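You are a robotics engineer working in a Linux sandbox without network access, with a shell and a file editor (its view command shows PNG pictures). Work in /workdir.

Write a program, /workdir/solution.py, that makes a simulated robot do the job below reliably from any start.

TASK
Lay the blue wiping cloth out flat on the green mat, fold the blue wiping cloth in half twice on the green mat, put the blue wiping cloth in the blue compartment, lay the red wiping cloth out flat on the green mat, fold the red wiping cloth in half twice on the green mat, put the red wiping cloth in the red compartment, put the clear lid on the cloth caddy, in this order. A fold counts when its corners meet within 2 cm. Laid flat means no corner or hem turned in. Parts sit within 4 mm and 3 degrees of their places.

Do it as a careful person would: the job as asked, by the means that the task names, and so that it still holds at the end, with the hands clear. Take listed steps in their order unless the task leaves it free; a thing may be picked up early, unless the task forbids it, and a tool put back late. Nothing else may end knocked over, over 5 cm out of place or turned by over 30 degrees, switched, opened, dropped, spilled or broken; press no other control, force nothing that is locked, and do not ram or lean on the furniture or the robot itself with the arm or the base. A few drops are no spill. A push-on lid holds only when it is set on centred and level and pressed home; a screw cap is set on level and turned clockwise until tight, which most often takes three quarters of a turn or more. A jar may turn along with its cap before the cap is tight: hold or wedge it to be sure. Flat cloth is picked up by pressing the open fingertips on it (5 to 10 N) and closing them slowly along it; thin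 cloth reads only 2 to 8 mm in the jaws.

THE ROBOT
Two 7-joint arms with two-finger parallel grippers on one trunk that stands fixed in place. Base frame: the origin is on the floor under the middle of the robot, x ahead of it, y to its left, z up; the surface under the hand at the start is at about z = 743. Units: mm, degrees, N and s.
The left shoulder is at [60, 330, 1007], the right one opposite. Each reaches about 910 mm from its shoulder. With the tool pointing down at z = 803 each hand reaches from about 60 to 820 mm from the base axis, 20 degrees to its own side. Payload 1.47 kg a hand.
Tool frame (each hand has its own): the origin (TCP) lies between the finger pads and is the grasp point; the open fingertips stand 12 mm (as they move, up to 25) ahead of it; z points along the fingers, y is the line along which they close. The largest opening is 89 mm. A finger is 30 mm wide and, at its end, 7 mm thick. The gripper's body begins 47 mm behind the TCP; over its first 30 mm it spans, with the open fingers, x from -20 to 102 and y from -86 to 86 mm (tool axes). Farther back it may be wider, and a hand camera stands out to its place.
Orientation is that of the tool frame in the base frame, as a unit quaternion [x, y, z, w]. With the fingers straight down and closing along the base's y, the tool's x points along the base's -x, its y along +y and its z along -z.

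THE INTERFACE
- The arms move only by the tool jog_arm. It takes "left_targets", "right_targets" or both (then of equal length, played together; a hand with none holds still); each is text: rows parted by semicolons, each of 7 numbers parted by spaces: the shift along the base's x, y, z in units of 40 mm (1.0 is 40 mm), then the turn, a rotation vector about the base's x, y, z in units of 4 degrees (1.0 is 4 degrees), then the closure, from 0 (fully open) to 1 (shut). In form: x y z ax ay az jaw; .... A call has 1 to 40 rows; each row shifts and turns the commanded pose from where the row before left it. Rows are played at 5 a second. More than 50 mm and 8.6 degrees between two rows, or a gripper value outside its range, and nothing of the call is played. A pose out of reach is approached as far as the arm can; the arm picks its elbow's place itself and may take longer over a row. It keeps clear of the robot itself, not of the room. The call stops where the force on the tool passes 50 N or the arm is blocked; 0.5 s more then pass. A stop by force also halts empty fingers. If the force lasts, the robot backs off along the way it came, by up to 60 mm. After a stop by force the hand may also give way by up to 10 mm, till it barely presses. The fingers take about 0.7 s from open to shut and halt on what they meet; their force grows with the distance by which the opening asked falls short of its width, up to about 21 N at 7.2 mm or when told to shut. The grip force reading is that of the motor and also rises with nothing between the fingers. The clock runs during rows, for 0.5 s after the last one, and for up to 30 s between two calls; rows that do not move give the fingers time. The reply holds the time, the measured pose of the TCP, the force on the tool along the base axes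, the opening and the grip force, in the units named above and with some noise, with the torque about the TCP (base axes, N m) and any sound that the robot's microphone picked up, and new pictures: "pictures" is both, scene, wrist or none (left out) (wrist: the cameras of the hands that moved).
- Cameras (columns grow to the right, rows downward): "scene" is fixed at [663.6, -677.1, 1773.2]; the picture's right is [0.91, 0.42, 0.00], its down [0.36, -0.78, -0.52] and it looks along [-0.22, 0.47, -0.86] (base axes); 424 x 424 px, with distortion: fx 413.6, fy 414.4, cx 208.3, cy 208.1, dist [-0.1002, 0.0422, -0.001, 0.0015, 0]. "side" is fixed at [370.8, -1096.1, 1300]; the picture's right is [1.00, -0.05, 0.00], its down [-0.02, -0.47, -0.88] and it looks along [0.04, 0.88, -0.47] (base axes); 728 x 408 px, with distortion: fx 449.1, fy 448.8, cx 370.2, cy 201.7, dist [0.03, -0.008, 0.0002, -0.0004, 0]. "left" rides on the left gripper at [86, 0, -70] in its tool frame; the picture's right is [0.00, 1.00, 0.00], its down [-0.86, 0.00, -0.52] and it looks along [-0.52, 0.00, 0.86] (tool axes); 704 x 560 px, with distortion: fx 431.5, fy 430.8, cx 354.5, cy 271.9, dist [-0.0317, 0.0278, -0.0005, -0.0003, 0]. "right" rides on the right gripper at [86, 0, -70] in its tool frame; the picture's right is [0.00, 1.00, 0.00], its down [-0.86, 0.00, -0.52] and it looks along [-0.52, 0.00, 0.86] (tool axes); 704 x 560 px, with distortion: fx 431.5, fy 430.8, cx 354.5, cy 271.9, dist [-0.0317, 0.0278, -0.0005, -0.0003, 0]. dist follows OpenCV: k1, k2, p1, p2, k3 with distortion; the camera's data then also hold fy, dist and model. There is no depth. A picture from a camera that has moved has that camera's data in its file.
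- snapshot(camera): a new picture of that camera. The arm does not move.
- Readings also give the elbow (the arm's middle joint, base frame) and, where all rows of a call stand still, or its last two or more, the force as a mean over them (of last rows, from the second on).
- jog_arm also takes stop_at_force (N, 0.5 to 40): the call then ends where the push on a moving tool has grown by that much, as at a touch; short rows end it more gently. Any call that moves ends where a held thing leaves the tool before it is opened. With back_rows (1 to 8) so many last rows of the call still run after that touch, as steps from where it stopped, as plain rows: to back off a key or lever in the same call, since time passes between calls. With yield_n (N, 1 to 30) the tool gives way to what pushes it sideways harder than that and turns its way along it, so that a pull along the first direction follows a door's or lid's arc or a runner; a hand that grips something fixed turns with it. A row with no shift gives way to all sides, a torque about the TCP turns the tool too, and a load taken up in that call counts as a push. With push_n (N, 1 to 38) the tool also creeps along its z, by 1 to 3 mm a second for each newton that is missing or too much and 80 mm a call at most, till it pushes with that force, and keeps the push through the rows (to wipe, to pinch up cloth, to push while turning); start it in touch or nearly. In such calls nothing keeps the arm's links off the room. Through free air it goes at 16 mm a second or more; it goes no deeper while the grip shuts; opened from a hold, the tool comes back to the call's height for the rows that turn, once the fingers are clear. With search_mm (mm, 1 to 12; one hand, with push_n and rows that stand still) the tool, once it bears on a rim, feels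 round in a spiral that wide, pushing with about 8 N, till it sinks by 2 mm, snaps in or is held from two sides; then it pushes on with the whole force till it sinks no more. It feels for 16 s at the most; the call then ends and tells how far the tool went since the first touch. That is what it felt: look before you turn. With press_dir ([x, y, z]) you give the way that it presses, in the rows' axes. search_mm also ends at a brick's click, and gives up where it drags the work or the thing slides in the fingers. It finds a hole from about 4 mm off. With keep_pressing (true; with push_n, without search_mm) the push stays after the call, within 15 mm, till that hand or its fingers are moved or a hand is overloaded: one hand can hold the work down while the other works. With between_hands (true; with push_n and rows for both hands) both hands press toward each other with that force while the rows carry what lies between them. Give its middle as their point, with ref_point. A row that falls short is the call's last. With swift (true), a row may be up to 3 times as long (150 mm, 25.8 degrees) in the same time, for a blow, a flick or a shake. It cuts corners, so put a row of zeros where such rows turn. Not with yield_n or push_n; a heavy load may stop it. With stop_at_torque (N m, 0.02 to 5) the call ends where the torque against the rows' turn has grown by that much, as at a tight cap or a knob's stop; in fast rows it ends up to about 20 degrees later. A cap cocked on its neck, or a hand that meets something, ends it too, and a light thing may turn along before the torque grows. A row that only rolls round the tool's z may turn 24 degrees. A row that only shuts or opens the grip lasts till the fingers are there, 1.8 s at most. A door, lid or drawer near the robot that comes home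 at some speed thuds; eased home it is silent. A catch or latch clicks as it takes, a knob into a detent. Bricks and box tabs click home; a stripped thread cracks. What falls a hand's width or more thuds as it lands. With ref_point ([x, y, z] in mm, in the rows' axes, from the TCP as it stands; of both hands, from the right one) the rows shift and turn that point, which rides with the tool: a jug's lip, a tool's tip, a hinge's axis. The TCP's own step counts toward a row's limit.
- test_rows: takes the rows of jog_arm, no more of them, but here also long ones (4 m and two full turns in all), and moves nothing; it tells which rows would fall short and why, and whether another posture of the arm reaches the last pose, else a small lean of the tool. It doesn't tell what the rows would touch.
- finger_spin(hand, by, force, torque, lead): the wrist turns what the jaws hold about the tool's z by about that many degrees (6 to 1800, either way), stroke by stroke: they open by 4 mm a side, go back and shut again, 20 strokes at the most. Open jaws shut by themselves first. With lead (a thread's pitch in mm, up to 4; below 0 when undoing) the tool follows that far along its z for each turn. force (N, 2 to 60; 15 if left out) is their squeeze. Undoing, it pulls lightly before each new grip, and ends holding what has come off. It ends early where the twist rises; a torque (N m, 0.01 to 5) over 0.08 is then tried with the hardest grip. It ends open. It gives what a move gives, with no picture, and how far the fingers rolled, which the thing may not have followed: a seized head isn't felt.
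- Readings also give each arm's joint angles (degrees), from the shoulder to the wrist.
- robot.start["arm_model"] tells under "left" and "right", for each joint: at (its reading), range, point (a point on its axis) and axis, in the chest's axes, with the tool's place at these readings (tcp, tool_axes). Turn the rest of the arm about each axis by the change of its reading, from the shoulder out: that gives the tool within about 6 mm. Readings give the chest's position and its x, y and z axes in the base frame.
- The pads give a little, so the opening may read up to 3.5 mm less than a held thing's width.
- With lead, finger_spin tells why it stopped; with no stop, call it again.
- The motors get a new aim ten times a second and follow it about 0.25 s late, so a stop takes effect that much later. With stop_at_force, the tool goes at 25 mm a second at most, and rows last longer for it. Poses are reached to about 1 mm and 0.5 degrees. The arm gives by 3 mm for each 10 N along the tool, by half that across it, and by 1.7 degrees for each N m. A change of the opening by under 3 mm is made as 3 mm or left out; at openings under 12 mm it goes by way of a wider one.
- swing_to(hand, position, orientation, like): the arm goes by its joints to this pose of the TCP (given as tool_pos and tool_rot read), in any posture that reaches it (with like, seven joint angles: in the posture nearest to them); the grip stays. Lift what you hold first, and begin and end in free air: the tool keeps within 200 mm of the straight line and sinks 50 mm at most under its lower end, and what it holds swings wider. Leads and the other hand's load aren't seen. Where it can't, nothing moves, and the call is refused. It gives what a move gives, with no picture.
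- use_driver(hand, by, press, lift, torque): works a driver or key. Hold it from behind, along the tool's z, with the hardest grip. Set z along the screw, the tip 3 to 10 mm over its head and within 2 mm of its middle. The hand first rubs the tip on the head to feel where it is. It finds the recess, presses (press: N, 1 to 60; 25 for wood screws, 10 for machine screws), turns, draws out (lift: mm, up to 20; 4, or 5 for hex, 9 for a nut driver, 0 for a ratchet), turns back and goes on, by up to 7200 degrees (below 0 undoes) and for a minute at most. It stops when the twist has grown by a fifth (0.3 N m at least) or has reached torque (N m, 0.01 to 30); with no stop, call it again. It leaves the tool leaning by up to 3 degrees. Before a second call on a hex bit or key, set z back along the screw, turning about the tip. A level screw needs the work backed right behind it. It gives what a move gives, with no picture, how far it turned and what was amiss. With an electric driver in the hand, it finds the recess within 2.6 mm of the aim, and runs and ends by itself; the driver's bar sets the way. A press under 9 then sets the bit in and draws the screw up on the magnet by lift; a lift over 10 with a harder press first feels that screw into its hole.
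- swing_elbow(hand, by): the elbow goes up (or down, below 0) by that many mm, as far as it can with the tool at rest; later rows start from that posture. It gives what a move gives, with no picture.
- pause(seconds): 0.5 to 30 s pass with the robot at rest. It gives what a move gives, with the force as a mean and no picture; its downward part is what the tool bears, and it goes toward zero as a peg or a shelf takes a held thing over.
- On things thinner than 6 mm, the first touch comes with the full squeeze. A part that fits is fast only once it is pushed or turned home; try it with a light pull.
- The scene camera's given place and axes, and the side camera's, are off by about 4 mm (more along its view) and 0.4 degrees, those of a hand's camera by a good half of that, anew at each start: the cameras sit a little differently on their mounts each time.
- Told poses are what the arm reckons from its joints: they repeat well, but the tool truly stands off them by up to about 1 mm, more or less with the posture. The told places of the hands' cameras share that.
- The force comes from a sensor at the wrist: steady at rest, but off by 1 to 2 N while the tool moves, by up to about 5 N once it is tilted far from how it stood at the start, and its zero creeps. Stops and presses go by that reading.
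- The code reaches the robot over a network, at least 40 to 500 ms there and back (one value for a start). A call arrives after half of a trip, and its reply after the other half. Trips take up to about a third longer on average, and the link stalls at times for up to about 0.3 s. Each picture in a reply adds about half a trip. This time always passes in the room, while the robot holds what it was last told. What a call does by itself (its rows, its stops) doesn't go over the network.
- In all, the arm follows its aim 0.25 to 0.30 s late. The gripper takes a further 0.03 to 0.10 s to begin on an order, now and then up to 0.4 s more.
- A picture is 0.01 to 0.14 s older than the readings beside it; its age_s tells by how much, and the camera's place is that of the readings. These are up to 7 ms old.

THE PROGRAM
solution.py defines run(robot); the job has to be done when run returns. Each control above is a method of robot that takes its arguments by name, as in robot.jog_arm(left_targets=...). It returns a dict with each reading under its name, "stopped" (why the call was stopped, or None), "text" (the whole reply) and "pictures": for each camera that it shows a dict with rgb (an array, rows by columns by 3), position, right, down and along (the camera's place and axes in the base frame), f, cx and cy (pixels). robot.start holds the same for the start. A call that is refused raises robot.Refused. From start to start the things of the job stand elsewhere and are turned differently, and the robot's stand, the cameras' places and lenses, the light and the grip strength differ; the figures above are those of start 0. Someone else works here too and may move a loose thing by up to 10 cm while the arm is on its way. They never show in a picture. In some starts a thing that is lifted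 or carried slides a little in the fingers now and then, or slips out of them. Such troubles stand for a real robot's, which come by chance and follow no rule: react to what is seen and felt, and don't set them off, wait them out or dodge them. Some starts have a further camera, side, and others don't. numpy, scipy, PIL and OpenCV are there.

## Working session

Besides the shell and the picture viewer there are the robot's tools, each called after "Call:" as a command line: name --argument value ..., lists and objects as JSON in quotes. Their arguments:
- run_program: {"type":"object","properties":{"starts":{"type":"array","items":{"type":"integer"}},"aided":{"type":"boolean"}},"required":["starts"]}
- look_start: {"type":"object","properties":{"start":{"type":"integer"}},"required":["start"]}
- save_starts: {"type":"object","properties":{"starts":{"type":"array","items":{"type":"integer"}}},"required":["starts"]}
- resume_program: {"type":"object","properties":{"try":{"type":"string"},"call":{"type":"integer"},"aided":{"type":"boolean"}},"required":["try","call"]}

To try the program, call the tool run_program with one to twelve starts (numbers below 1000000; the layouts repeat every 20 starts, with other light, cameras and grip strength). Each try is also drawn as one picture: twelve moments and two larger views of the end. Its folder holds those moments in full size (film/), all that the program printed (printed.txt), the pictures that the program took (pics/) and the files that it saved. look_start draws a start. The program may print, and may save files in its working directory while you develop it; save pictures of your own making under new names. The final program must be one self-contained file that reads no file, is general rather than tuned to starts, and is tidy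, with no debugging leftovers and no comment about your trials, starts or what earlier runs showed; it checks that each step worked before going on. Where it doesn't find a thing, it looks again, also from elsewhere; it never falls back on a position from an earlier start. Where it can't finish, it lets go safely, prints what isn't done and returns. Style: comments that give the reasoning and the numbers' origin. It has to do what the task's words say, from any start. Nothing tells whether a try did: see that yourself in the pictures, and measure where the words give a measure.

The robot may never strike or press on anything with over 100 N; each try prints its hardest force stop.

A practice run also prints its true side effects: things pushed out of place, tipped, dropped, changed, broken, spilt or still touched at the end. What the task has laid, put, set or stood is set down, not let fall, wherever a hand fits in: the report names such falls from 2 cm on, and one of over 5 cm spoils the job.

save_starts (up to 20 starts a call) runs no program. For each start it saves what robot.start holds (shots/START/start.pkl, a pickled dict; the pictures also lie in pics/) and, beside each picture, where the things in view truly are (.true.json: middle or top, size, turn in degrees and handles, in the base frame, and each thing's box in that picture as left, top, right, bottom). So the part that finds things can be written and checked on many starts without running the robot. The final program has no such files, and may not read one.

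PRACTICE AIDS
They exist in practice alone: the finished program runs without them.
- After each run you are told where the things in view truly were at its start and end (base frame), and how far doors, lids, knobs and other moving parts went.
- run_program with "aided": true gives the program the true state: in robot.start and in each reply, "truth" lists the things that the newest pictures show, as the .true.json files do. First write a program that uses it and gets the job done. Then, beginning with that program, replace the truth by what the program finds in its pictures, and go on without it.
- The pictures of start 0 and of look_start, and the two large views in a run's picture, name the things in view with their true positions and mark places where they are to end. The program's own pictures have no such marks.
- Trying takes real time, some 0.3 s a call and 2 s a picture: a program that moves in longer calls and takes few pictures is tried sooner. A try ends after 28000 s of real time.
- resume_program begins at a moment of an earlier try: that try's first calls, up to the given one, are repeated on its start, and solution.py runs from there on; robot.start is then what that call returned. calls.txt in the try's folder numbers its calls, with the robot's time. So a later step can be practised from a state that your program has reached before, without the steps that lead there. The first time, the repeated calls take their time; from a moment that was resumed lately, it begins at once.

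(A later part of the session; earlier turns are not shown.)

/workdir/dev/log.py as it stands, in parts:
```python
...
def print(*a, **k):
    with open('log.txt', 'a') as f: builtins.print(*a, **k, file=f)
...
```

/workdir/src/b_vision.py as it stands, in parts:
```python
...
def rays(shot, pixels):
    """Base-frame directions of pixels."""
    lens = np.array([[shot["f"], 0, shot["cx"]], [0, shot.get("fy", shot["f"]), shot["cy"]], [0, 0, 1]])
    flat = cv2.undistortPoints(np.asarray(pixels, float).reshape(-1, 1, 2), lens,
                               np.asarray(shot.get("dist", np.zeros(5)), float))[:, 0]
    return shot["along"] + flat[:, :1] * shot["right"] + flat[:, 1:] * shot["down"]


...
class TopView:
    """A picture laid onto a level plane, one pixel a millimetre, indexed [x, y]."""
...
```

```bash
cd /workdir; cat src/c_cloth.py src/d_job.py
```

```text
# ---------------------------------------------------------------- handling cloth

HELD = 1.0          # shut jaws read 0, a pinch of cloth 1.5 or more
DROP = SIDE - 44    # a cloth hangs this far from pinches 26 mm inside its edge: they gather 18
OTHER = {"left": "right", "right": "left"}
OUTWARD = {"left": 1.0, "right": -1.0}


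def yaw_along(hand, way):
    """The yaw that puts the camera on the side `way`, or the nearest that the wrist allows."""
    low, high = YAW_RANGE[hand]
    middle = (low + high) / 2
    yaw = np.degrees(np.arctan2(-way[1], -way[0]))
    return float(np.clip(middle + (yaw - middle + 180) % 360 - 180, low, high))


def ramp(drop, doubt):
    """Travel and height of a hand that lays down a cloth that hangs by drop +- doubt.

    Hanging cloth is stiff like a rod, and its hem tucks under if it is stood on it. So the
    way falls by only 1 in 4 while the hem may be touching down, and then follows the arc
    of a falling rod, widened by a fifth to keep the hem dragging.
    """
    rod, angles = drop - doubt, np.radians([14, 30, 45, 60, 73])
    run = 4 * (drop + doubt - rod * np.cos(angles[0]))
    arc = [(run + 1.2 * rod * (np.sin(a) - np.sin(angles[0])), max(rod * np.cos(a), 30)) for a in angles]
    return [(0, drop + doubt), *arc, (run + 1.2 * rod * (1 - np.sin(angles[0])), 30)]


class Handling:
    """What the hands can do with a cloth: pinch, hang, stretch, lay down, let go, smooth."""

    def __init__(self, arms):
        self.arms = arms

    def touch(self, holds, opening, press, floor):
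        """Set the fingertips down (hand -> place, yaw); returns the poses that push with `press`."""
        arms = self.arms
        arms.travel({h: pose(xy, floor + 14, yaw, opening) for h, (xy, yaw) in holds.items()})
        zero = {h: arms.force(h)[2] for h in holds}
        # Fingertips on cloth stand 2 mm over what it lies on.
        z = floor + 2 - tip_shortfall(opening) - GIVE * press
        down = {h: changed(arms.pose[h], z=z) for h in holds}
        for _ in range(5):
            arms.move(down, 8.0, hold=1)
            push = {h: arms.force(h)[2] - zero[h] for h in holds}
            down = {h: changed(down[h], (0, 0, GIVE * (push[h] - press) - 0.7 * (push[h] < 1))) for h in holds}
            if all(1 <= f <= press + 6 for f in push.values()):
                return down
        raise Trouble("the fingertips do not come to rest on the cloth")

    def pinch(self, holds, opening=36.0, press=4.0, floor=MAT_Z):
        """Press the open fingertips on the cloth, close them along it, and lift a little.

        A narrow, light pinch takes the top layer alone; a wide, firm one takes all layers.
        """
        ways = {}
        for h, p in self.touch(holds, opening, press, floor).items():
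            # Openings under 12 mm go by way of a wider one, so the steps end at 13. The
            # slight turns keep the rows at their pace, and z follows the fingers' swing.
            widths = [*np.linspace(opening, 13, int(opening / 9)), 0, 0, 0]
            way = [changed(p, (0, 0, tip_shortfall(opening) - tip_shortfall(w)), opening=w,
                           yaw=p[3] + 0.6 * (k % 2)) for k, w in enumerate(widths, 1)]
            ways[h] = way + [changed(way[-1], (0, 0, up)) for up in (8, 20)]
        self.arms.move(ways)
        self.check_holds(holds)

    def check_holds(self, hands):
        for h in hands:
            if self.arms.width(h) < HELD:
                raise Trouble("the %s hand holds no cloth" % h)

    def let_go(self, hands, opening=40.0):
        """Open where the hands are; rise slowly until the fingers are off the cloth."""
        self.arms.move({h: [changed(self.arms.pose[h], (0, 0, up), opening=opening)
                            for up in (1, 2, 10, 90)] for h in hands})

    def stretch(self):
        """Part the hands until the cloth is taut; returns how far apart they may stay."""
        arms = self.arms
        line = unit((arms.pose["left"] - arms.pose["right"])[:2])
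        arms.move({h: changed(arms.pose[h], (*(90 * OUTWARD[h] * line), 30)) for h in HANDS},
                  4.8, stop_at_force=2.5)
        self.check_holds(HANDS)
        # The stop comes 0.25 s late, which is about 5 mm for each hand.
        return length((arms.pose["left"] - arms.pose["right"])[:2]) - 10

    def carry_pair(self, middle, z, span):
        """Lift a cloth by both hands, `span` apart, to hang along y."""
        arms = self.arms
        left, right = arms.pose["left"][:2], arms.pose["right"][:2]
        here, turn = (left + right) / 2, np.arctan2(*(left - right))
        ways = {h: [] for h in HANDS}
        for part, rise in ((0.0, 0.08), (0.25, 0.5), (0.5, 0.75), (0.75, 0.92), (1.0, 1.0)):
            line = np.array([np.sin(turn * (1 - part)), np.cos(turn * (1 - part))])
            for h in HANDS:
                p = arms.pose[h]
                ways[h].append(pose(here + part * (middle - here) + OUTWARD[h] * span / 2 * line,
                                    p[2] + rise * (z - p[2]), p[3] + part * (PAIR_YAW[h] - p[3])))
        arms.move(ways, 46.0, hold=1)
        self.check_holds(HANDS)

    def lay(self, hands, way, points, land=2.0, step=28.0):
        """Draw a hanging cloth down along `way` by a ramp of (travel, height) points."""
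        arms, way = self.arms, np.asarray(way, float)
        # Going back while landing leaves slack, so that the held part is not pulled under.
        end = points[-1][0]
        points = [*points, (end - 4, 22), (end - 8, 15), (end - 12, land + 6), (end - 12, land)]
        arms.move({h: [changed(arms.pose[h], (*(u * way), 0), z=MAT_Z + z) for u, z in points]
                   for h in hands}, step)
        self.check_holds(hands)

    def smooth(self, strokes):
        """Stroke the cloth outward with shut fingertips (hand -> place, yaw, stroke)."""
        down = self.touch({h: (xy, yaw) for h, (xy, yaw, _) in strokes.items()}, 0.0, 3.0, MAT_Z)
        self.arms.move({h: [p] + [changed(p, (*strokes[h][2], up)) for up in (0, 8)]
                        for h, p in down.items()}, 8.0)


# ---------------------------------------------------------------- the job

LOOK_YAW = {"left": 90.0, "right": -150.0}


class Job:
    def __init__(self, robot):
        self.robot = robot
        self.arms = Arms(robot)
        self.hands = Handling(self.arms)
        self.mat = None
        self.places = {}

    # ---- looking

    def aside(self, hand):
        """Where a hand waits outside the other's view of the mat."""
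        return pose((self.mat[0] - 60, self.mat[1] + 340 * OUTWARD[hand]), 900, self.arms.pose[hand][3], 40.0)

    def look(self, hand, xy, height=400.0, alone=False):
        """A top view round xy. The other hand steps aside unless this one moves `alone`."""
        goals = {hand: look_pose(xy, height, LOOK_YAW[hand])}
        if not alone:
            goals[OTHER[hand]] = self.aside(OTHER[hand])
        self.arms.travel(goals)
        return TopView(self.arms.picture(hand), xy)

    def find_mat(self):
        guess = np.array([480.0, 0.0])
        views = [TopView(shot, guess, (400, 500)) for shot in self.robot.start["pictures"].values()]
        seen = [p for v in views for p in v.patches(colour_mask(v.rgb, "green"), 15000)]
        self.mat = max(seen, key=lambda p: p.area).centre if seen else guess
        for _ in range(3):
            view = self.look("right", self.mat, 430.0)
            mat = view.patches(colour_mask(view.rgb, "green"), 15000)[0]
            guess, (self.mat, _, self.mat_size) = self.mat, mat.box()
            if length(self.mat - guess) < 40:
                break
        # The cloth is worked on a little toward the robot, where both hands reach all of it.
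        self.middle = self.mat + [-22.0, np.clip(-0.2 * self.mat[1], -15, 15)]

    def cloth_in(self, view, colour):
        found = [p for p in view.cloths(colour) if p.area > 6000 and p.centre[1] > self.mat[1] - 200
                 and p.centre[0] > self.mat[0] - 260]
        return min(found, key=lambda p: length(p.centre - self.mat), default=None)

    def find_cloth(self, colour):
        place = self.places.get(colour, self.mat + [0, 300])
        for _ in range(3):
            hand = "left" if place[1] > self.mat[1] + 120 else "right"
            cloth = self.cloth_in(self.look(hand, place), colour)
            if cloth is None:
                raise Trouble("the %s cloth is not in view" % colour)
            off, place = length(cloth.centre - place), cloth.centre
            centred = off < 150
            self.places[colour] = place
            if cloth.whole and centred or off < 30:
                break
        return cloth

    def held_cloth(self, colour, hand, xy):
        cloth = self.cloth_in(self.look(hand, xy, 380.0, alone=True), colour)
        if cloth is None:
            raise Trouble("the %s cloth is not where it was laid" % colour)
        return cloth

    # ---- laying flat

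    def floor(self, xy):
        return MAT_Z if (abs(xy - self.mat) < self.mat_size / 2 + 15).all() else TABLE_Z

    def corner_hold(self, hand, cloth, corner, edge):
        """Place and yaw for a pinch at a corner, its ridge along the edge that leaves by `edge`.

        26 mm in from that edge, the outer fingertip just stands on the hem. As in a pair
        of hands, the left hand has its camera over the edge, the right one away from it.
        """
        side = corner.ahead + corner.behind
        inward = across(edge) * np.sign(across(edge) @ side)
        spot = cloth.foothold(corner.place + 20 * edge + 26 * inward, edge, 36.0)
        return spot, yaw_along(hand, OUTWARD[hand] * edge)

    def next_hold(self, hand, cloth):
        """The best corner for this hand while the other one holds on, or None."""
        arms, options = self.arms, []
        held = arms.pose[OTHER[hand]][:2]
        for corner in cloth.corners():
            toward = unit(held - corner.place)
            for edge in (corner.ahead, corner.behind):
                spot, yaw = self.corner_hold(hand, cloth, corner, edge)
                # A corner that lies in line with the hands is the one that was just let go.
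                fresh = self.released is None or length(spot - self.released) > 70
                if fresh and arms.reaches(hand, spot) and all(
                        arms.gap({hand: pose(spot, MAT_Z + up, yaw, 36.0)}) > 8 for up in (0, 35, 70, 100)):
                    options.append((corner.doubt - edge @ toward + abs(yaw - PAIR_YAW[hand]) / 90, spot, yaw))
        return min(options, key=lambda o: o[0])[1:] if options else None

    def trail(self, colour, cloth):
        """Lift a heap by its best corner in the left hand and draw it out long over the mat."""
        arms, hands = self.arms, self.hands
        corners = [c for c in cloth.corners() if arms.reaches("left", c.place + 33 * c.inward)]
        corner = min(corners, key=lambda c: c.doubt)
        edge = max((corner.ahead, corner.behind), key=lambda e: abs(e[1]))
        spot = self.corner_hold("left", cloth, corner, edge)[0]
        hands.pinch({"left": (spot, yaw_for("left", edge, 90.0))}, floor=self.floor(spot))
        self.places[colour] = self.middle
        held, spot = arms.pose["left"], self.mat + [0, 40]
        side_look = pose(spot - [45, 250], MAT_Z + 160, -100.0, 89.0, 85.0)
        arms.move({"left": [changed(held, z=MAT_Z + 200), pose(spot, MAT_Z + 375, PAIR_YAW["left"])],
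                   "right": [changed(side_look, pitch=50.0), side_look]}, hold=1)
        hands.check_holds(["left"])
        drop = hanging_length(arms.picture("right"), arms.tip("left"), colour, self.mat)
        way, lane = ramp(drop, 18), self.mat + [-90, -160]
        arms.move({"left": pose(lane, MAT_Z + way[0][1], PAIR_YAW["left"]),
                   "right": pose(lane - [0, 330], MAT_Z + 240, -120.0, 89.0, LOOK_PITCH)}, hold=2)
        hands.lay(["left"], (0, 1), way, land=8.0, step=34.0)
        return self.held_cloth(colour, "right", arms.pose["left"][:2] - [0, 250])

    def unfurl(self, colour, cloth):
        """Open a heap until a whole edge lies free.

        The hands stretch the cloth and lay it down sideways. What trails last is one of its
        own corners, and by turns one hand takes that while the other keeps its hold.
        """
        arms, hands = self.arms, self.hands
        cloth, self.released = self.trail(colour, cloth), None
        for hand, way in (("right", 1), ("left", -1)) * 3:
            hold = self.next_hold(hand, cloth)
            if hold is None:
                break
            hands.pinch({hand: hold}, floor=self.floor(hold[0]))
            span = hands.stretch()
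            print("span %.0f" % span)
            # From the ends of an edge it hangs its full length, otherwise folded and less.
            points = ramp(DROP - 8, 20) if span < 250 else ramp(165, 28)
            hands.carry_pair(self.middle + [(120 - points[-1][0]) * way, 0], MAT_Z + points[0][1], span)
            hands.lay(HANDS, (way, 0), points, step=34.0)
            free = OTHER[hand]
            self.released = arms.pose[free][:2]
            hands.let_go([free])
            cloth = self.held_cloth(colour, free, self.middle + [-20 * way, 40 * OUTWARD[free]])
            if cloth.free_edges():
                break
        hands.let_go([h for h in HANDS if arms.pose[h][6] == 0])
        return cloth

    def lay_by_edge(self, cloth):
        """Take a free edge by both corners and lay the cloth down anew; the rest falls open.

        Returns the side (1 far, -1 near) on which that edge ends up, or None if no edge will do.
        """
        arms, hands = self.arms, self.hands
        for a, b in cloth.free_edges():
            # The cloth has to trail on the side that it lies on now, or the held hem turns over.
            way = 1 if b.place[1] > a.place[1] else -1
            right, left = (a, b)[::way]
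            edge = unit(right.place - left.place)
            holds = {"left": self.corner_hold("left", cloth, left, edge),
                     "right": self.corner_hold("right", cloth, right, -edge)}
            if edge[1] < -0.7 and all(arms.reaches(h, holds[h][0]) for h in HANDS):
                hands.pinch(holds, press=5.0)
                points = ramp(DROP, 14)
                hands.carry_pair(self.middle + [(115 - points[-1][0]) * way, 0], MAT_Z + points[0][1],
                                 length(holds["left"][0] - holds["right"][0]) - 1)
                hands.lay(HANDS, (way, 0), points, step=24.0)
                hands.let_go(HANDS)
                return way
        return None

    def smooth_edge(self, cloth, way):
        """Stroke out the ridges that the pinches have left at both ends of an edge."""
        centre, axis, size = cloth.box()
        strokes = {}
        for hand in HANDS:
            out, side = way * axis, OUTWARD[hand] * across(axis)
            reach_out, reach_side = (cloth.outline - centre) @ out, (cloth.outline - centre) @ side
            wide = reach_side[reach_out > size[0] / 2 - 45].max()
            far = np.median(reach_out[(reach_out > 60) & (abs(reach_side - wide + 18) < 10)])
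            strokes[hand] = (centre + (far - 9) * out + (wide - 18) * side,
                             yaw_along(hand, -across(axis)), 20 * out + 4 * side)
        self.hands.smooth(strokes)

    # ---- folding

    def fold_first(self, cloth):
        """Lift the cloth along its middle line, so that the halves hang together, and lay it down."""
        hands = self.hands
        ends = cloth.square()
        left, right = (ends[0] + ends[1]) / 2, (ends[2] + ends[3]) / 2
        line = unit(right - left)
        hands.pinch({"left": (left + 22 * line, yaw_along("left", line)),
                     "right": (right - 22 * line, yaw_along("right", line))}, 45.0, 7.0)
        points = ramp(SIDE / 2 - 16, 12)
        hands.carry_pair(self.middle + [72 - points[-1][0], 0], MAT_Z + points[0][1], length(right - left) - 46)
        hands.lay(HANDS, (1, 0), points, land=4.0, step=20.0)
        hands.let_go(HANDS)

    def fold_second(self, cloth):
        """The same across the strip; it is narrow and stiff enough for one hand."""
        arms, hands = self.arms, self.hands
        ends = cloth.square()
        line = unit(ends[1] + ends[2] - ends[0] - ends[3])
        hands.pinch({"right": (ends.mean(0), yaw_along("right", line))}, 60.0, 10.0)
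        points = ramp(SIDE / 2 - 20, 16)
        start = pose(self.middle + [0, points[-1][0] - 112], MAT_Z + points[0][1], -180.0)
        arms.move({"right": [changed(arms.pose["right"], z=start[2]), start]}, 26.0, hold=2)
        hands.lay(["right"], (0, -1), points, land=6.0, step=20.0)
        hands.let_go(["right"])


def hanging_length(shot, top, colour, mat):
    """How far a cloth hangs below the point `top`, in a picture from the side."""
    sideways = unit(np.cross([0, 0, 1], top - shot["position"]))
    down, aside = np.mgrid[0:top[2] - MAT_Z, -130:131].astype(float)
    points = top + aside[..., None] * sideways - down[..., None] * np.array([0, 0, 1.0])
    rgb = cv2.remap(shot["rgb"], project(shot, points).astype(np.float32), None, cv2.INTER_LINEAR)
    # Only the table round the mat counts as background: beyond it stand other coloured things.
    sight = points - shot["position"]
    behind = shot["position"] + sight * ((MAT_Z - shot["position"][2]) / np.minimum(sight[..., 2:], -1))
    clear = (behind[..., 0] > mat[0] - 225) & (np.linalg.norm(behind[..., :2] - mat, axis=-1) < 640)
    mask = cv2.morphologyEx((colour_mask(rgb, colour) & clear).astype(np.uint8), cv2.MORPH_OPEN, disc(3))
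    count, _, stats, _ = cv2.connectedComponentsWithStats(cv2.morphologyEx(mask, cv2.MORPH_CLOSE, disc(11)))
    if count < 2:
        return 200.0  # it ends above that background, and no cloth hangs much shorter
    part = stats[1 + np.argmax(stats[1:, cv2.CC_STAT_AREA])]
    return float(part[cv2.CC_STAT_TOP] + part[cv2.CC_STAT_HEIGHT]) + 4  # the pale hem goes unseen
```

```bash
cd /workdir; cat dev/log.py dev/t1.py dev/mk.sh dev/show.py dev/tops.py dev/t3.py; nproc; free -g
```

```text
# ---- dev logging (not part of the final program)
import pickle, time, traceback, builtins
def print(*a, **k):
    with open('log.txt', 'a') as f: builtins.print(*a, **k, file=f)
LOG = dict(n=0, t0=time.time(), colour='blue')
def _thing(arms, name):
    return next((t for t in (arms.reading.get('truth') or []) if t['name'] == name), None)
def _cloth(arms):
    return _thing(arms, LOG['colour'] + ' wiping cloth')
def say(arms, *a):
    t = _cloth(arms)
    print('%3.0fs' % arms.reading['time_s'], *a, *([] if t is None or 'own_corners' not in t else [' '.join('%d,%d,%d' % (k[0], k[1], k[2] - 743) for k in t['own_corners']), t.get('lies_open')]))
_picture = Arms.picture
def picture(self, camera):
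    shot = _picture(self, camera); LOG['n'] += 1
    pickle.dump((shot, _cloth(self), {h: self.tip(h) for h in HANDS}, LOG['colour'], self.reading.get('truth')), open('k_%02d.pkl' % LOG['n'], 'wb'))
    say(self, 'pic', LOG['n'], camera)
    return shot
Arms.picture = picture
_pinch = Handling.pinch
def pinch(self, holds, *a, **k):
    LOG['pinch'] = holds
    pickle.dump(holds, open('p_%02d.pkl' % LOG['n'], 'wb'))
    try: _pinch(self, holds, *a, **k)
    finally: print('     pinch', *['%s %s y%.0f w%.1f' % (h[0], np.round(v[0]).astype(int).tolist(), v[1], self.arms.width(h)) for h, v in holds.items()], 'F', LOG.get('F'))
Handling.pinch = pinch
_touch = Handling.touch
def touch(self, holds, *a, **k):
    r = _touch(self, holds, *a, **k); LOG['F'] = [(float(self.arms.force(h)[2]), round(float(self.arms.tip(h)[2]), 1)) for h in holds]; return r
Handling.touch = touch

def fail():
    print(''.join(traceback.format_exc().splitlines(True)[-4:]), end='')

_init = Arms.__init__
def init(self, robot):
    class R:
        def __getattr__(_, name):
            f = getattr(robot, name)
            if name != 'jog_arm': return f
            def g(**k):
                t = time.time(); r = f(**k)
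                open('times.txt', 'a').write('%s %.1f sim %.1f real %.1f %s\n' % (name, r['time_s'], r['time_s'] - self.reading['time_s'], time.time() - t, r['stopped'] or ''))
                return r
            return g
    _init(self, R())
Arms.__init__ = init
print('clock', time.strftime('%H:%M:%S'))

def shape(tag, cloth):
    q = cloth.square()
    print('     %s box %s area %.3f short %s' % (tag, cloth.box()[2].round(), cloth.area / SIDE ** 2, [int(np.linalg.norm(cloth.outline - k, axis=1).min()) for k in q]))

def run(robot):
    job = Job(robot); c = 'blue'
    try:
        job.find_mat()
        cloth = job.unfurl(c, job.find_cloth(c))
        if not cloth.free_edges(): cloth = job.unfurl(c, job.find_cloth(c))
        way = job.lay_by_edge(cloth)
        cloth = job.find_cloth(c); shape('laid', cloth)
        job.smooth_edge(cloth, way)
        cloth = job.find_cloth(c); shape('smoothed', cloth)
        job.fold_first(cloth)
        cloth = job.find_cloth(c); shape('fold1', cloth)
        job.fold_second(cloth)
        cloth = job.find_cloth(c); shape('fold2', cloth)
    except Exception:
        fail()
    print('real %.0f' % (time.time() - LOG['t0']))
#!/bin/bash
cd /workdir; cat src/*.py "$@" > solution.py; python3 -m py_compile solution.py
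import sys, pickle, glob, os
exec(''.join(open(f).read() for f in sorted(glob.glob('/workdir/src/*.py'))))
ims = []; sz = int(sys.argv[2]); R = int(os.environ.get('R', 230))
for f in sys.argv[3:]:
    shot, t, tips, col, _ = pickle.load(open(f, 'rb'))
    if shot['along'][2] > -0.8:
        im = cv2.resize(shot['rgb'][:, 72:632, ::-1], (sz, sz), interpolation=cv2.INTER_AREA)
    else:
        c = shot['position'][:2] + shot['along'][:2] * (743 - shot['position'][2]) / shot['along'][2]
        v = TopView(shot, c); Ps = v.cloths(col)
        P = min(Ps, key=lambda p: length(p.centre - c)) if Ps else None
        if P is not None: c = (P.outline.min(0) + P.outline.max(0)) / 2
        v = TopView(shot, c, (R, R)); Ps = v.cloths(col)
        im = v.rgb[:, :, ::-1].copy(); im[v.seen == 0] //= 3
        px = lambda p: (int(round(p[1] - v.origin[1])), int(round(p[0] - v.origin[0])))
        if t and 'own_corners' in t:
            for k in t['own_corners']: cv2.circle(im, px(k), 7, (0, 255, 255), 1)
        if Ps and not os.environ.get('PLAIN'):
            P = min(Ps, key=lambda p: length(p.centre - c))
            for k in P.corners(): cv2.putText(im, '%.1f' % k.doubt, px(k.place - 22 * k.inward + [4, -12]), 0, 0.6, (0, 0, 0), 2)
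        g = f.replace('k_', 'p_')
        if os.path.exists(g):
            for h, (xy, yaw) in pickle.load(open(g, 'rb')).items():
                r = np.array([np.cos(np.radians(yaw)), np.sin(np.radians(yaw))])
                for s in (1, -1): cv2.line(im, px(xy + s * 21 * across(r) - 15 * r), px(xy + s * 21 * across(r) + 15 * r), (255, 0, 255), 3)
        im = cv2.resize(im, (sz, sz), interpolation=cv2.INTER_AREA)
    cv2.putText(im, f.split('/')[-2].replace('_start', ' s') + ' ' + f[-6:-4] + (' %.2f' % t['lies_open'] if t and 'lies_open' in t else ''), (4, 14), 0, 0.45, (0, 255, 255), 1)
    ims.append(im)
cols = int(sys.argv[1])
while len(ims) % cols: ims.append(np.zeros_like(ims[0]))
cv2.imwrite('/workdir/t.png', np.vstack([np.hstack(ims[i:i + cols]) for i in range(0, len(ims), cols)]))
import sys, pickle, glob
for d in sys.argv[1:]:
    fs = sorted(glob.glob('/workdir/runs/%s/k_*.pkl' % d))
    for f in fs[1:]:
        if pickle.load(open(f, 'rb'))[0]['along'][2] < -0.8: print(f)

def run(robot):
    job = Job(robot); job.find_mat()
    lid = np.array(_thing(job.arms, 'clear lid')['centre'][:2]) if _thing(job.arms, 'clear lid') else job.mat + [30, -540]
    job.arms.travel({'right': look_pose(job.mat + [-5, -305], 400, -90)}); job.arms.picture('right')
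    job.arms.travel({'right': look_pose(lid, 400, -90)}); job.arms.picture('right')
    job.arms.travel({'right': pose(lid, 790, -90, 60)}); job.arms.picture('right')
    job.arms.travel({'right': pose(lid + [0, -150], 800, -90, 89, 70)}); job.arms.picture('right')
2
               total        used        free      shared  buff/cache   available
Mem:               3           0           3           0           0           3
Swap:              0           0           0
```

View /workdir/start0/pics/000_side.png

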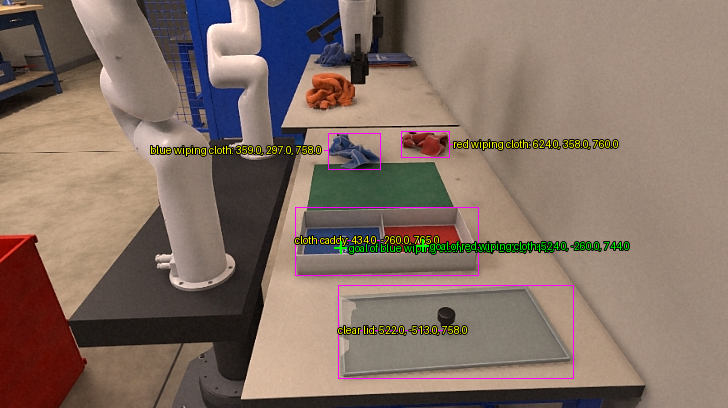

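```bash
cd /workdir; python3 - <<'E'
import pickle, json, glob, numpy as np
s = pickle.load(open('shots/0/start.pkl','rb'))
for j in s['arm_model']['left']['joints'] if 'joints' in s['arm_model']['left'] else s['arm_model']['left'].items(): print(j)
for S in range(20):
    th = {}
    for f in glob.glob('shots/%d/pics/*.true.json' % S):
        d = json.load(open(f))
        for t in (d if isinstance(d, list) else d.get('things', [])): th[t['name']] = t
    c = lambda n: np.round(th[n].get('centre', th[n].get('top'))[:2]).astype(int).tolist() if n in th else None
    print(S, c('green mat'), c('blue wiping cloth'), c('red wiping cloth'), c('clear lid'))
print(th.keys()); print(th['blue wiping cloth']); print(th['clear lid']); print(th['cloth caddy'])
E
cat dev/e4.py dev/e6.py | head -60
```

```text
('at', [81.89, -40.63, -48.31, 126.51, -29.33, 84.04, -135.23])
('range', [[-175.0, 175.0], [-116.0, 118.0], [-175.0, 175.0], [-3.0, 181.0], [-175.0, 175.0], [-95.0, 178.0], [-175.0, 175.0]])
('point', [[60.0, 330.0, 0.0], [60.0, 330.0, 0.0], [33.1, 518.9, 222.4], [75.6, 498.2, 245.1], [349.1, 280.2, 276.9], [349.1, 280.2, 276.9], [403.2, 226.7, 180.0]])
('axis', [[0.0, 0.0, -1.0], [0.99, 0.1411, 0.0], [0.0919, -0.6446, -0.7589], [0.5785, 0.6549, -0.4863], [-0.7061, 0.7005, 0.1034], [0.7044, 0.7098, 0.0011], [-0.0011, -0.0005, 1.0]])
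('slides', [False, False, False, False, False, False, False])
('tcp', [403.3, 226.8, 30.2])
('tool_axes', [[-1.0, 0.0001, -0.0011], [0.0001, 1.0, 0.0005], [0.0011, 0.0005, -1.0]])
0 [439, 45] [359, 297] [624, 358] [522, -513]
1 [489, 45] [406, 331] [675, 355] [556, -461]
2 [439, 45] [317, 279] [605, 362] [533, -492]
3 [439, -55] [280, 179] [579, 225] [418, -594]
4 [539, 145] [440, 383] [751, 495] [584, -417]
5 [439, -55] [346, 195] [567, 252] [407, -617]
6 [489, -5] [380, 222] [665, 290] [481, -561]
7 [439, 45] [336, 349] [640, 343] [463, -496]
8 [439, 95] [274, 417] [597, 417] [416, -436]
9 [489, -5] [399, 304] [669, 304] [491, -554]
10 [439, 45] [311, 320] [644, 337] [430, -496]
11 [439, 45] [379, 371] [605, 366] [423, -494]
12 [439, 145] [376, 362] [606, 490] [500, -418]
13 [439, 45] [333, 325] [623, 329] [474, -488]
14 [439, -5] [375, 321] [627, 303] [523, -559]
15 [489, 95] [325, 379] [627, 399] [525, -470]
16 [489, 95] [390, 420] [712, 400] [560, -444]
17 [489, 95] [405, 321] [690, 369] [540, -446]
18 [489, -5] [370, 269] [699, 309] [614, -548]
19 [489, -5] [351, 221] [662, 308] [492, -539]
dict_keys(['blue wiping cloth', 'green mat', 'blue compartment', 'red wiping cloth', 'red compartment', 'clear lid', 'cloth caddy'])
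{'name': 'blue wiping cloth', 'centre': [351.0, 221.0, 759.0], 'corners': [[365.0, 131.0, 759.0], [459.0, 231.0, 742.0], [334.0, 325.0, 741.0], [297.0, 175.0, 742.0]], 'top_z': 794.0, 'own_corners': [[334.0, 325.0, 741.0], [318.0, 223.0, 741.0], [297.0, 175.0, 742.0], [459.0, 231.0, 742.0]], 'lies_open': 0.27, 'box': [293, -19, 601, 187]}
{'name': 'clear lid', 'centre': [492.0, -539.0, 758.0], 'size': [184.0, 366.0, 37.0], 'yaw': 83.0, 'tilt': 0, 'foot_top_z': [740.0, 777.0]}
{'name': 'cloth caddy', 'centre': [484.0, -310.0, 765.0], 'size': [184.0, 366.0, 50.0], 'yaw': -90.0, 'tilt': 0, 'foot_top_z': [740.0, 790.0]}

def relay(b, s, tw, ie, i_f, w, steps, back, rel):
    a, c = edge_corners(b, s)
    e = unit(c[:2] - a[:2]); f = np.array([-e[1], e[0]]); f *= np.sign(-s * f[0])
    b.go(**both(b, a[0], 45, 880, 130))
    if not b.pinch({'left': (a[:2] + ie * e + i_f * f, yaw_of('left', e) + s * tw), 'right': (c[:2] - ie * e + i_f * f, yaw_of('right', -e) - s * tw)}, w=w, steps=steps):
        let_go(b); return
    half = np.linalg.norm((b.cmd['left'] - b.cmd['right'])[:2]) / 2 - 1
    def P(u, z): return dict(left=b.pose('left', (440 + s * u, 45 + half), z, 90 + s * tw), right=b.pose('right', (440 + s * u, 45 - half), z, -90 - s * tw))
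    def run_(pts, **kw): b.go(**{h: [P(*p)[h] for p in pts] for h in HANDS}, **kw)
    run_([(-20, 900), (-140, 1020)], hold=2)
    run_([(-130, 990), (-90, 930), (10, 830), (105, 780), (125, 773)], speed=28)
    run_([(125 - back, 752), (125 - back, 744.5 - rel)], speed=8, pictures='wrist')
    if rel: b.go(n=3, **{h: b.pose(h, w=45, yaw=b.cmd[h][3] + 2) for h in HANDS})
    let_go(b, w=45); view(b); sides(b)

def run(robot):
    b = Bot(robot); b.quiet = True
    relay(b, -1, 0, 18, 23, 32, 4, 14, 1.5)
    relay(b, 1, 0, 17, 17, 24, 1, 14, 0)
    relay(b, -1, 45, 21, 21, 30, 4, 10, 1.5)
    relay(b, 1, 90, 21, 13, 30, 4, 0, 1.5)

def run(robot):
    b = Bot(robot); b.quiet = True
    s = -1; ie=20; i_f=26
    a, c = edge_corners(b, s)
    e = unit(c[:2] - a[:2]); f = np.array([-e[1], e[0]]); f *= np.sign(-s * f[0])
    b.go(**both(b, a[0], 45, 880, 130))
    b.pinch({'left': (a[:2] + ie * e + i_f * f, yaw_of('left', e)), 'right': (c[:2] - ie * e + i_f * f, yaw_of('right', -e))}, w=36)
    half = np.linalg.norm((b.cmd['left'] - b.cmd['right'])[:2]) / 2 - 1
    def run_(pts, **kw):
        path(b, [(440 + s * u, z) for u, z in pts], 45, half, **kw); b.snap('side'); print(pts[-1], b.corners()[:2].astype(int).tolist())
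    run_([(-20, 900), (-150, 1010)], hold=2)
    run_([(-150, 1010)], hold=10)
    run_([(-150, 1100)], hold=2)
    for k in range(2):
        b.r.jog_arm(left_targets='0 0 2 0 0 0 1;0 0 -2.5 0 0 0 1;0 0 0 0 0 0 1;0 0 0.5 0 0 0 1', right_targets='0 0 2 0 0 0 1;0 0 -2.5 0 0 0 1;0 0 0 0 0 0 1;0 0 0.5 0 0 0 1', swift=True)
    run_([(-150, 1010)], hold=3)
    run_([(-130, 980)], hold=0)
    run_([(-80, 950)], hold=0)
```

```bash
cd /workdir; python3 - <<'E'
import pickle, glob
exec(''.join(open(f).read() for f in sorted(glob.glob('/workdir/src/*.py'))))
ims=[]
for d in ('018_start0','018_start1','018_start4'):
    shot = pickle.load(open('runs/%s/k_01.pkl'%d,'rb'))[0]
    v = TopView(shot,(330,50),(260,200),z=740)
    im = v.rgb[:,:,::-1].copy()
    for x in range(100,600,50):
        cv2.line(im,(0,int(x-v.origin[0])),(20,int(x-v.origin[0])),(0,255,255),1); cv2.putText(im,str(x),(22,int(x-v.origin[0])+4),0,0.4,(0,255,255),1)
    ims.append(im)
cv2.imwrite('t.png',np.hstack(ims))
s = pickle.load(open('shots/0/start.pkl','rb'))['pictures']['side']
for px in [(240,345),(258,318),(72,320),(292,141),(241,399),(307,128)]:
    r = rays(s,[px])[0]; print(px, [(s['position']+r*(z-s['position'][2])/r[2]).round() for z in (740,)])
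E
```

```text
(240, 345) [array([ 181., -536.,  740.])]
(258, 318) [array([ 199., -473.,  740.])]
(72, 320) [array([-126., -460.,  740.])]
(292, 141) [array([162., 438., 740.])]
(241, 399) [array([ 204., -642.,  740.])]
(307, 128) [array([205., 580., 740.])]
```

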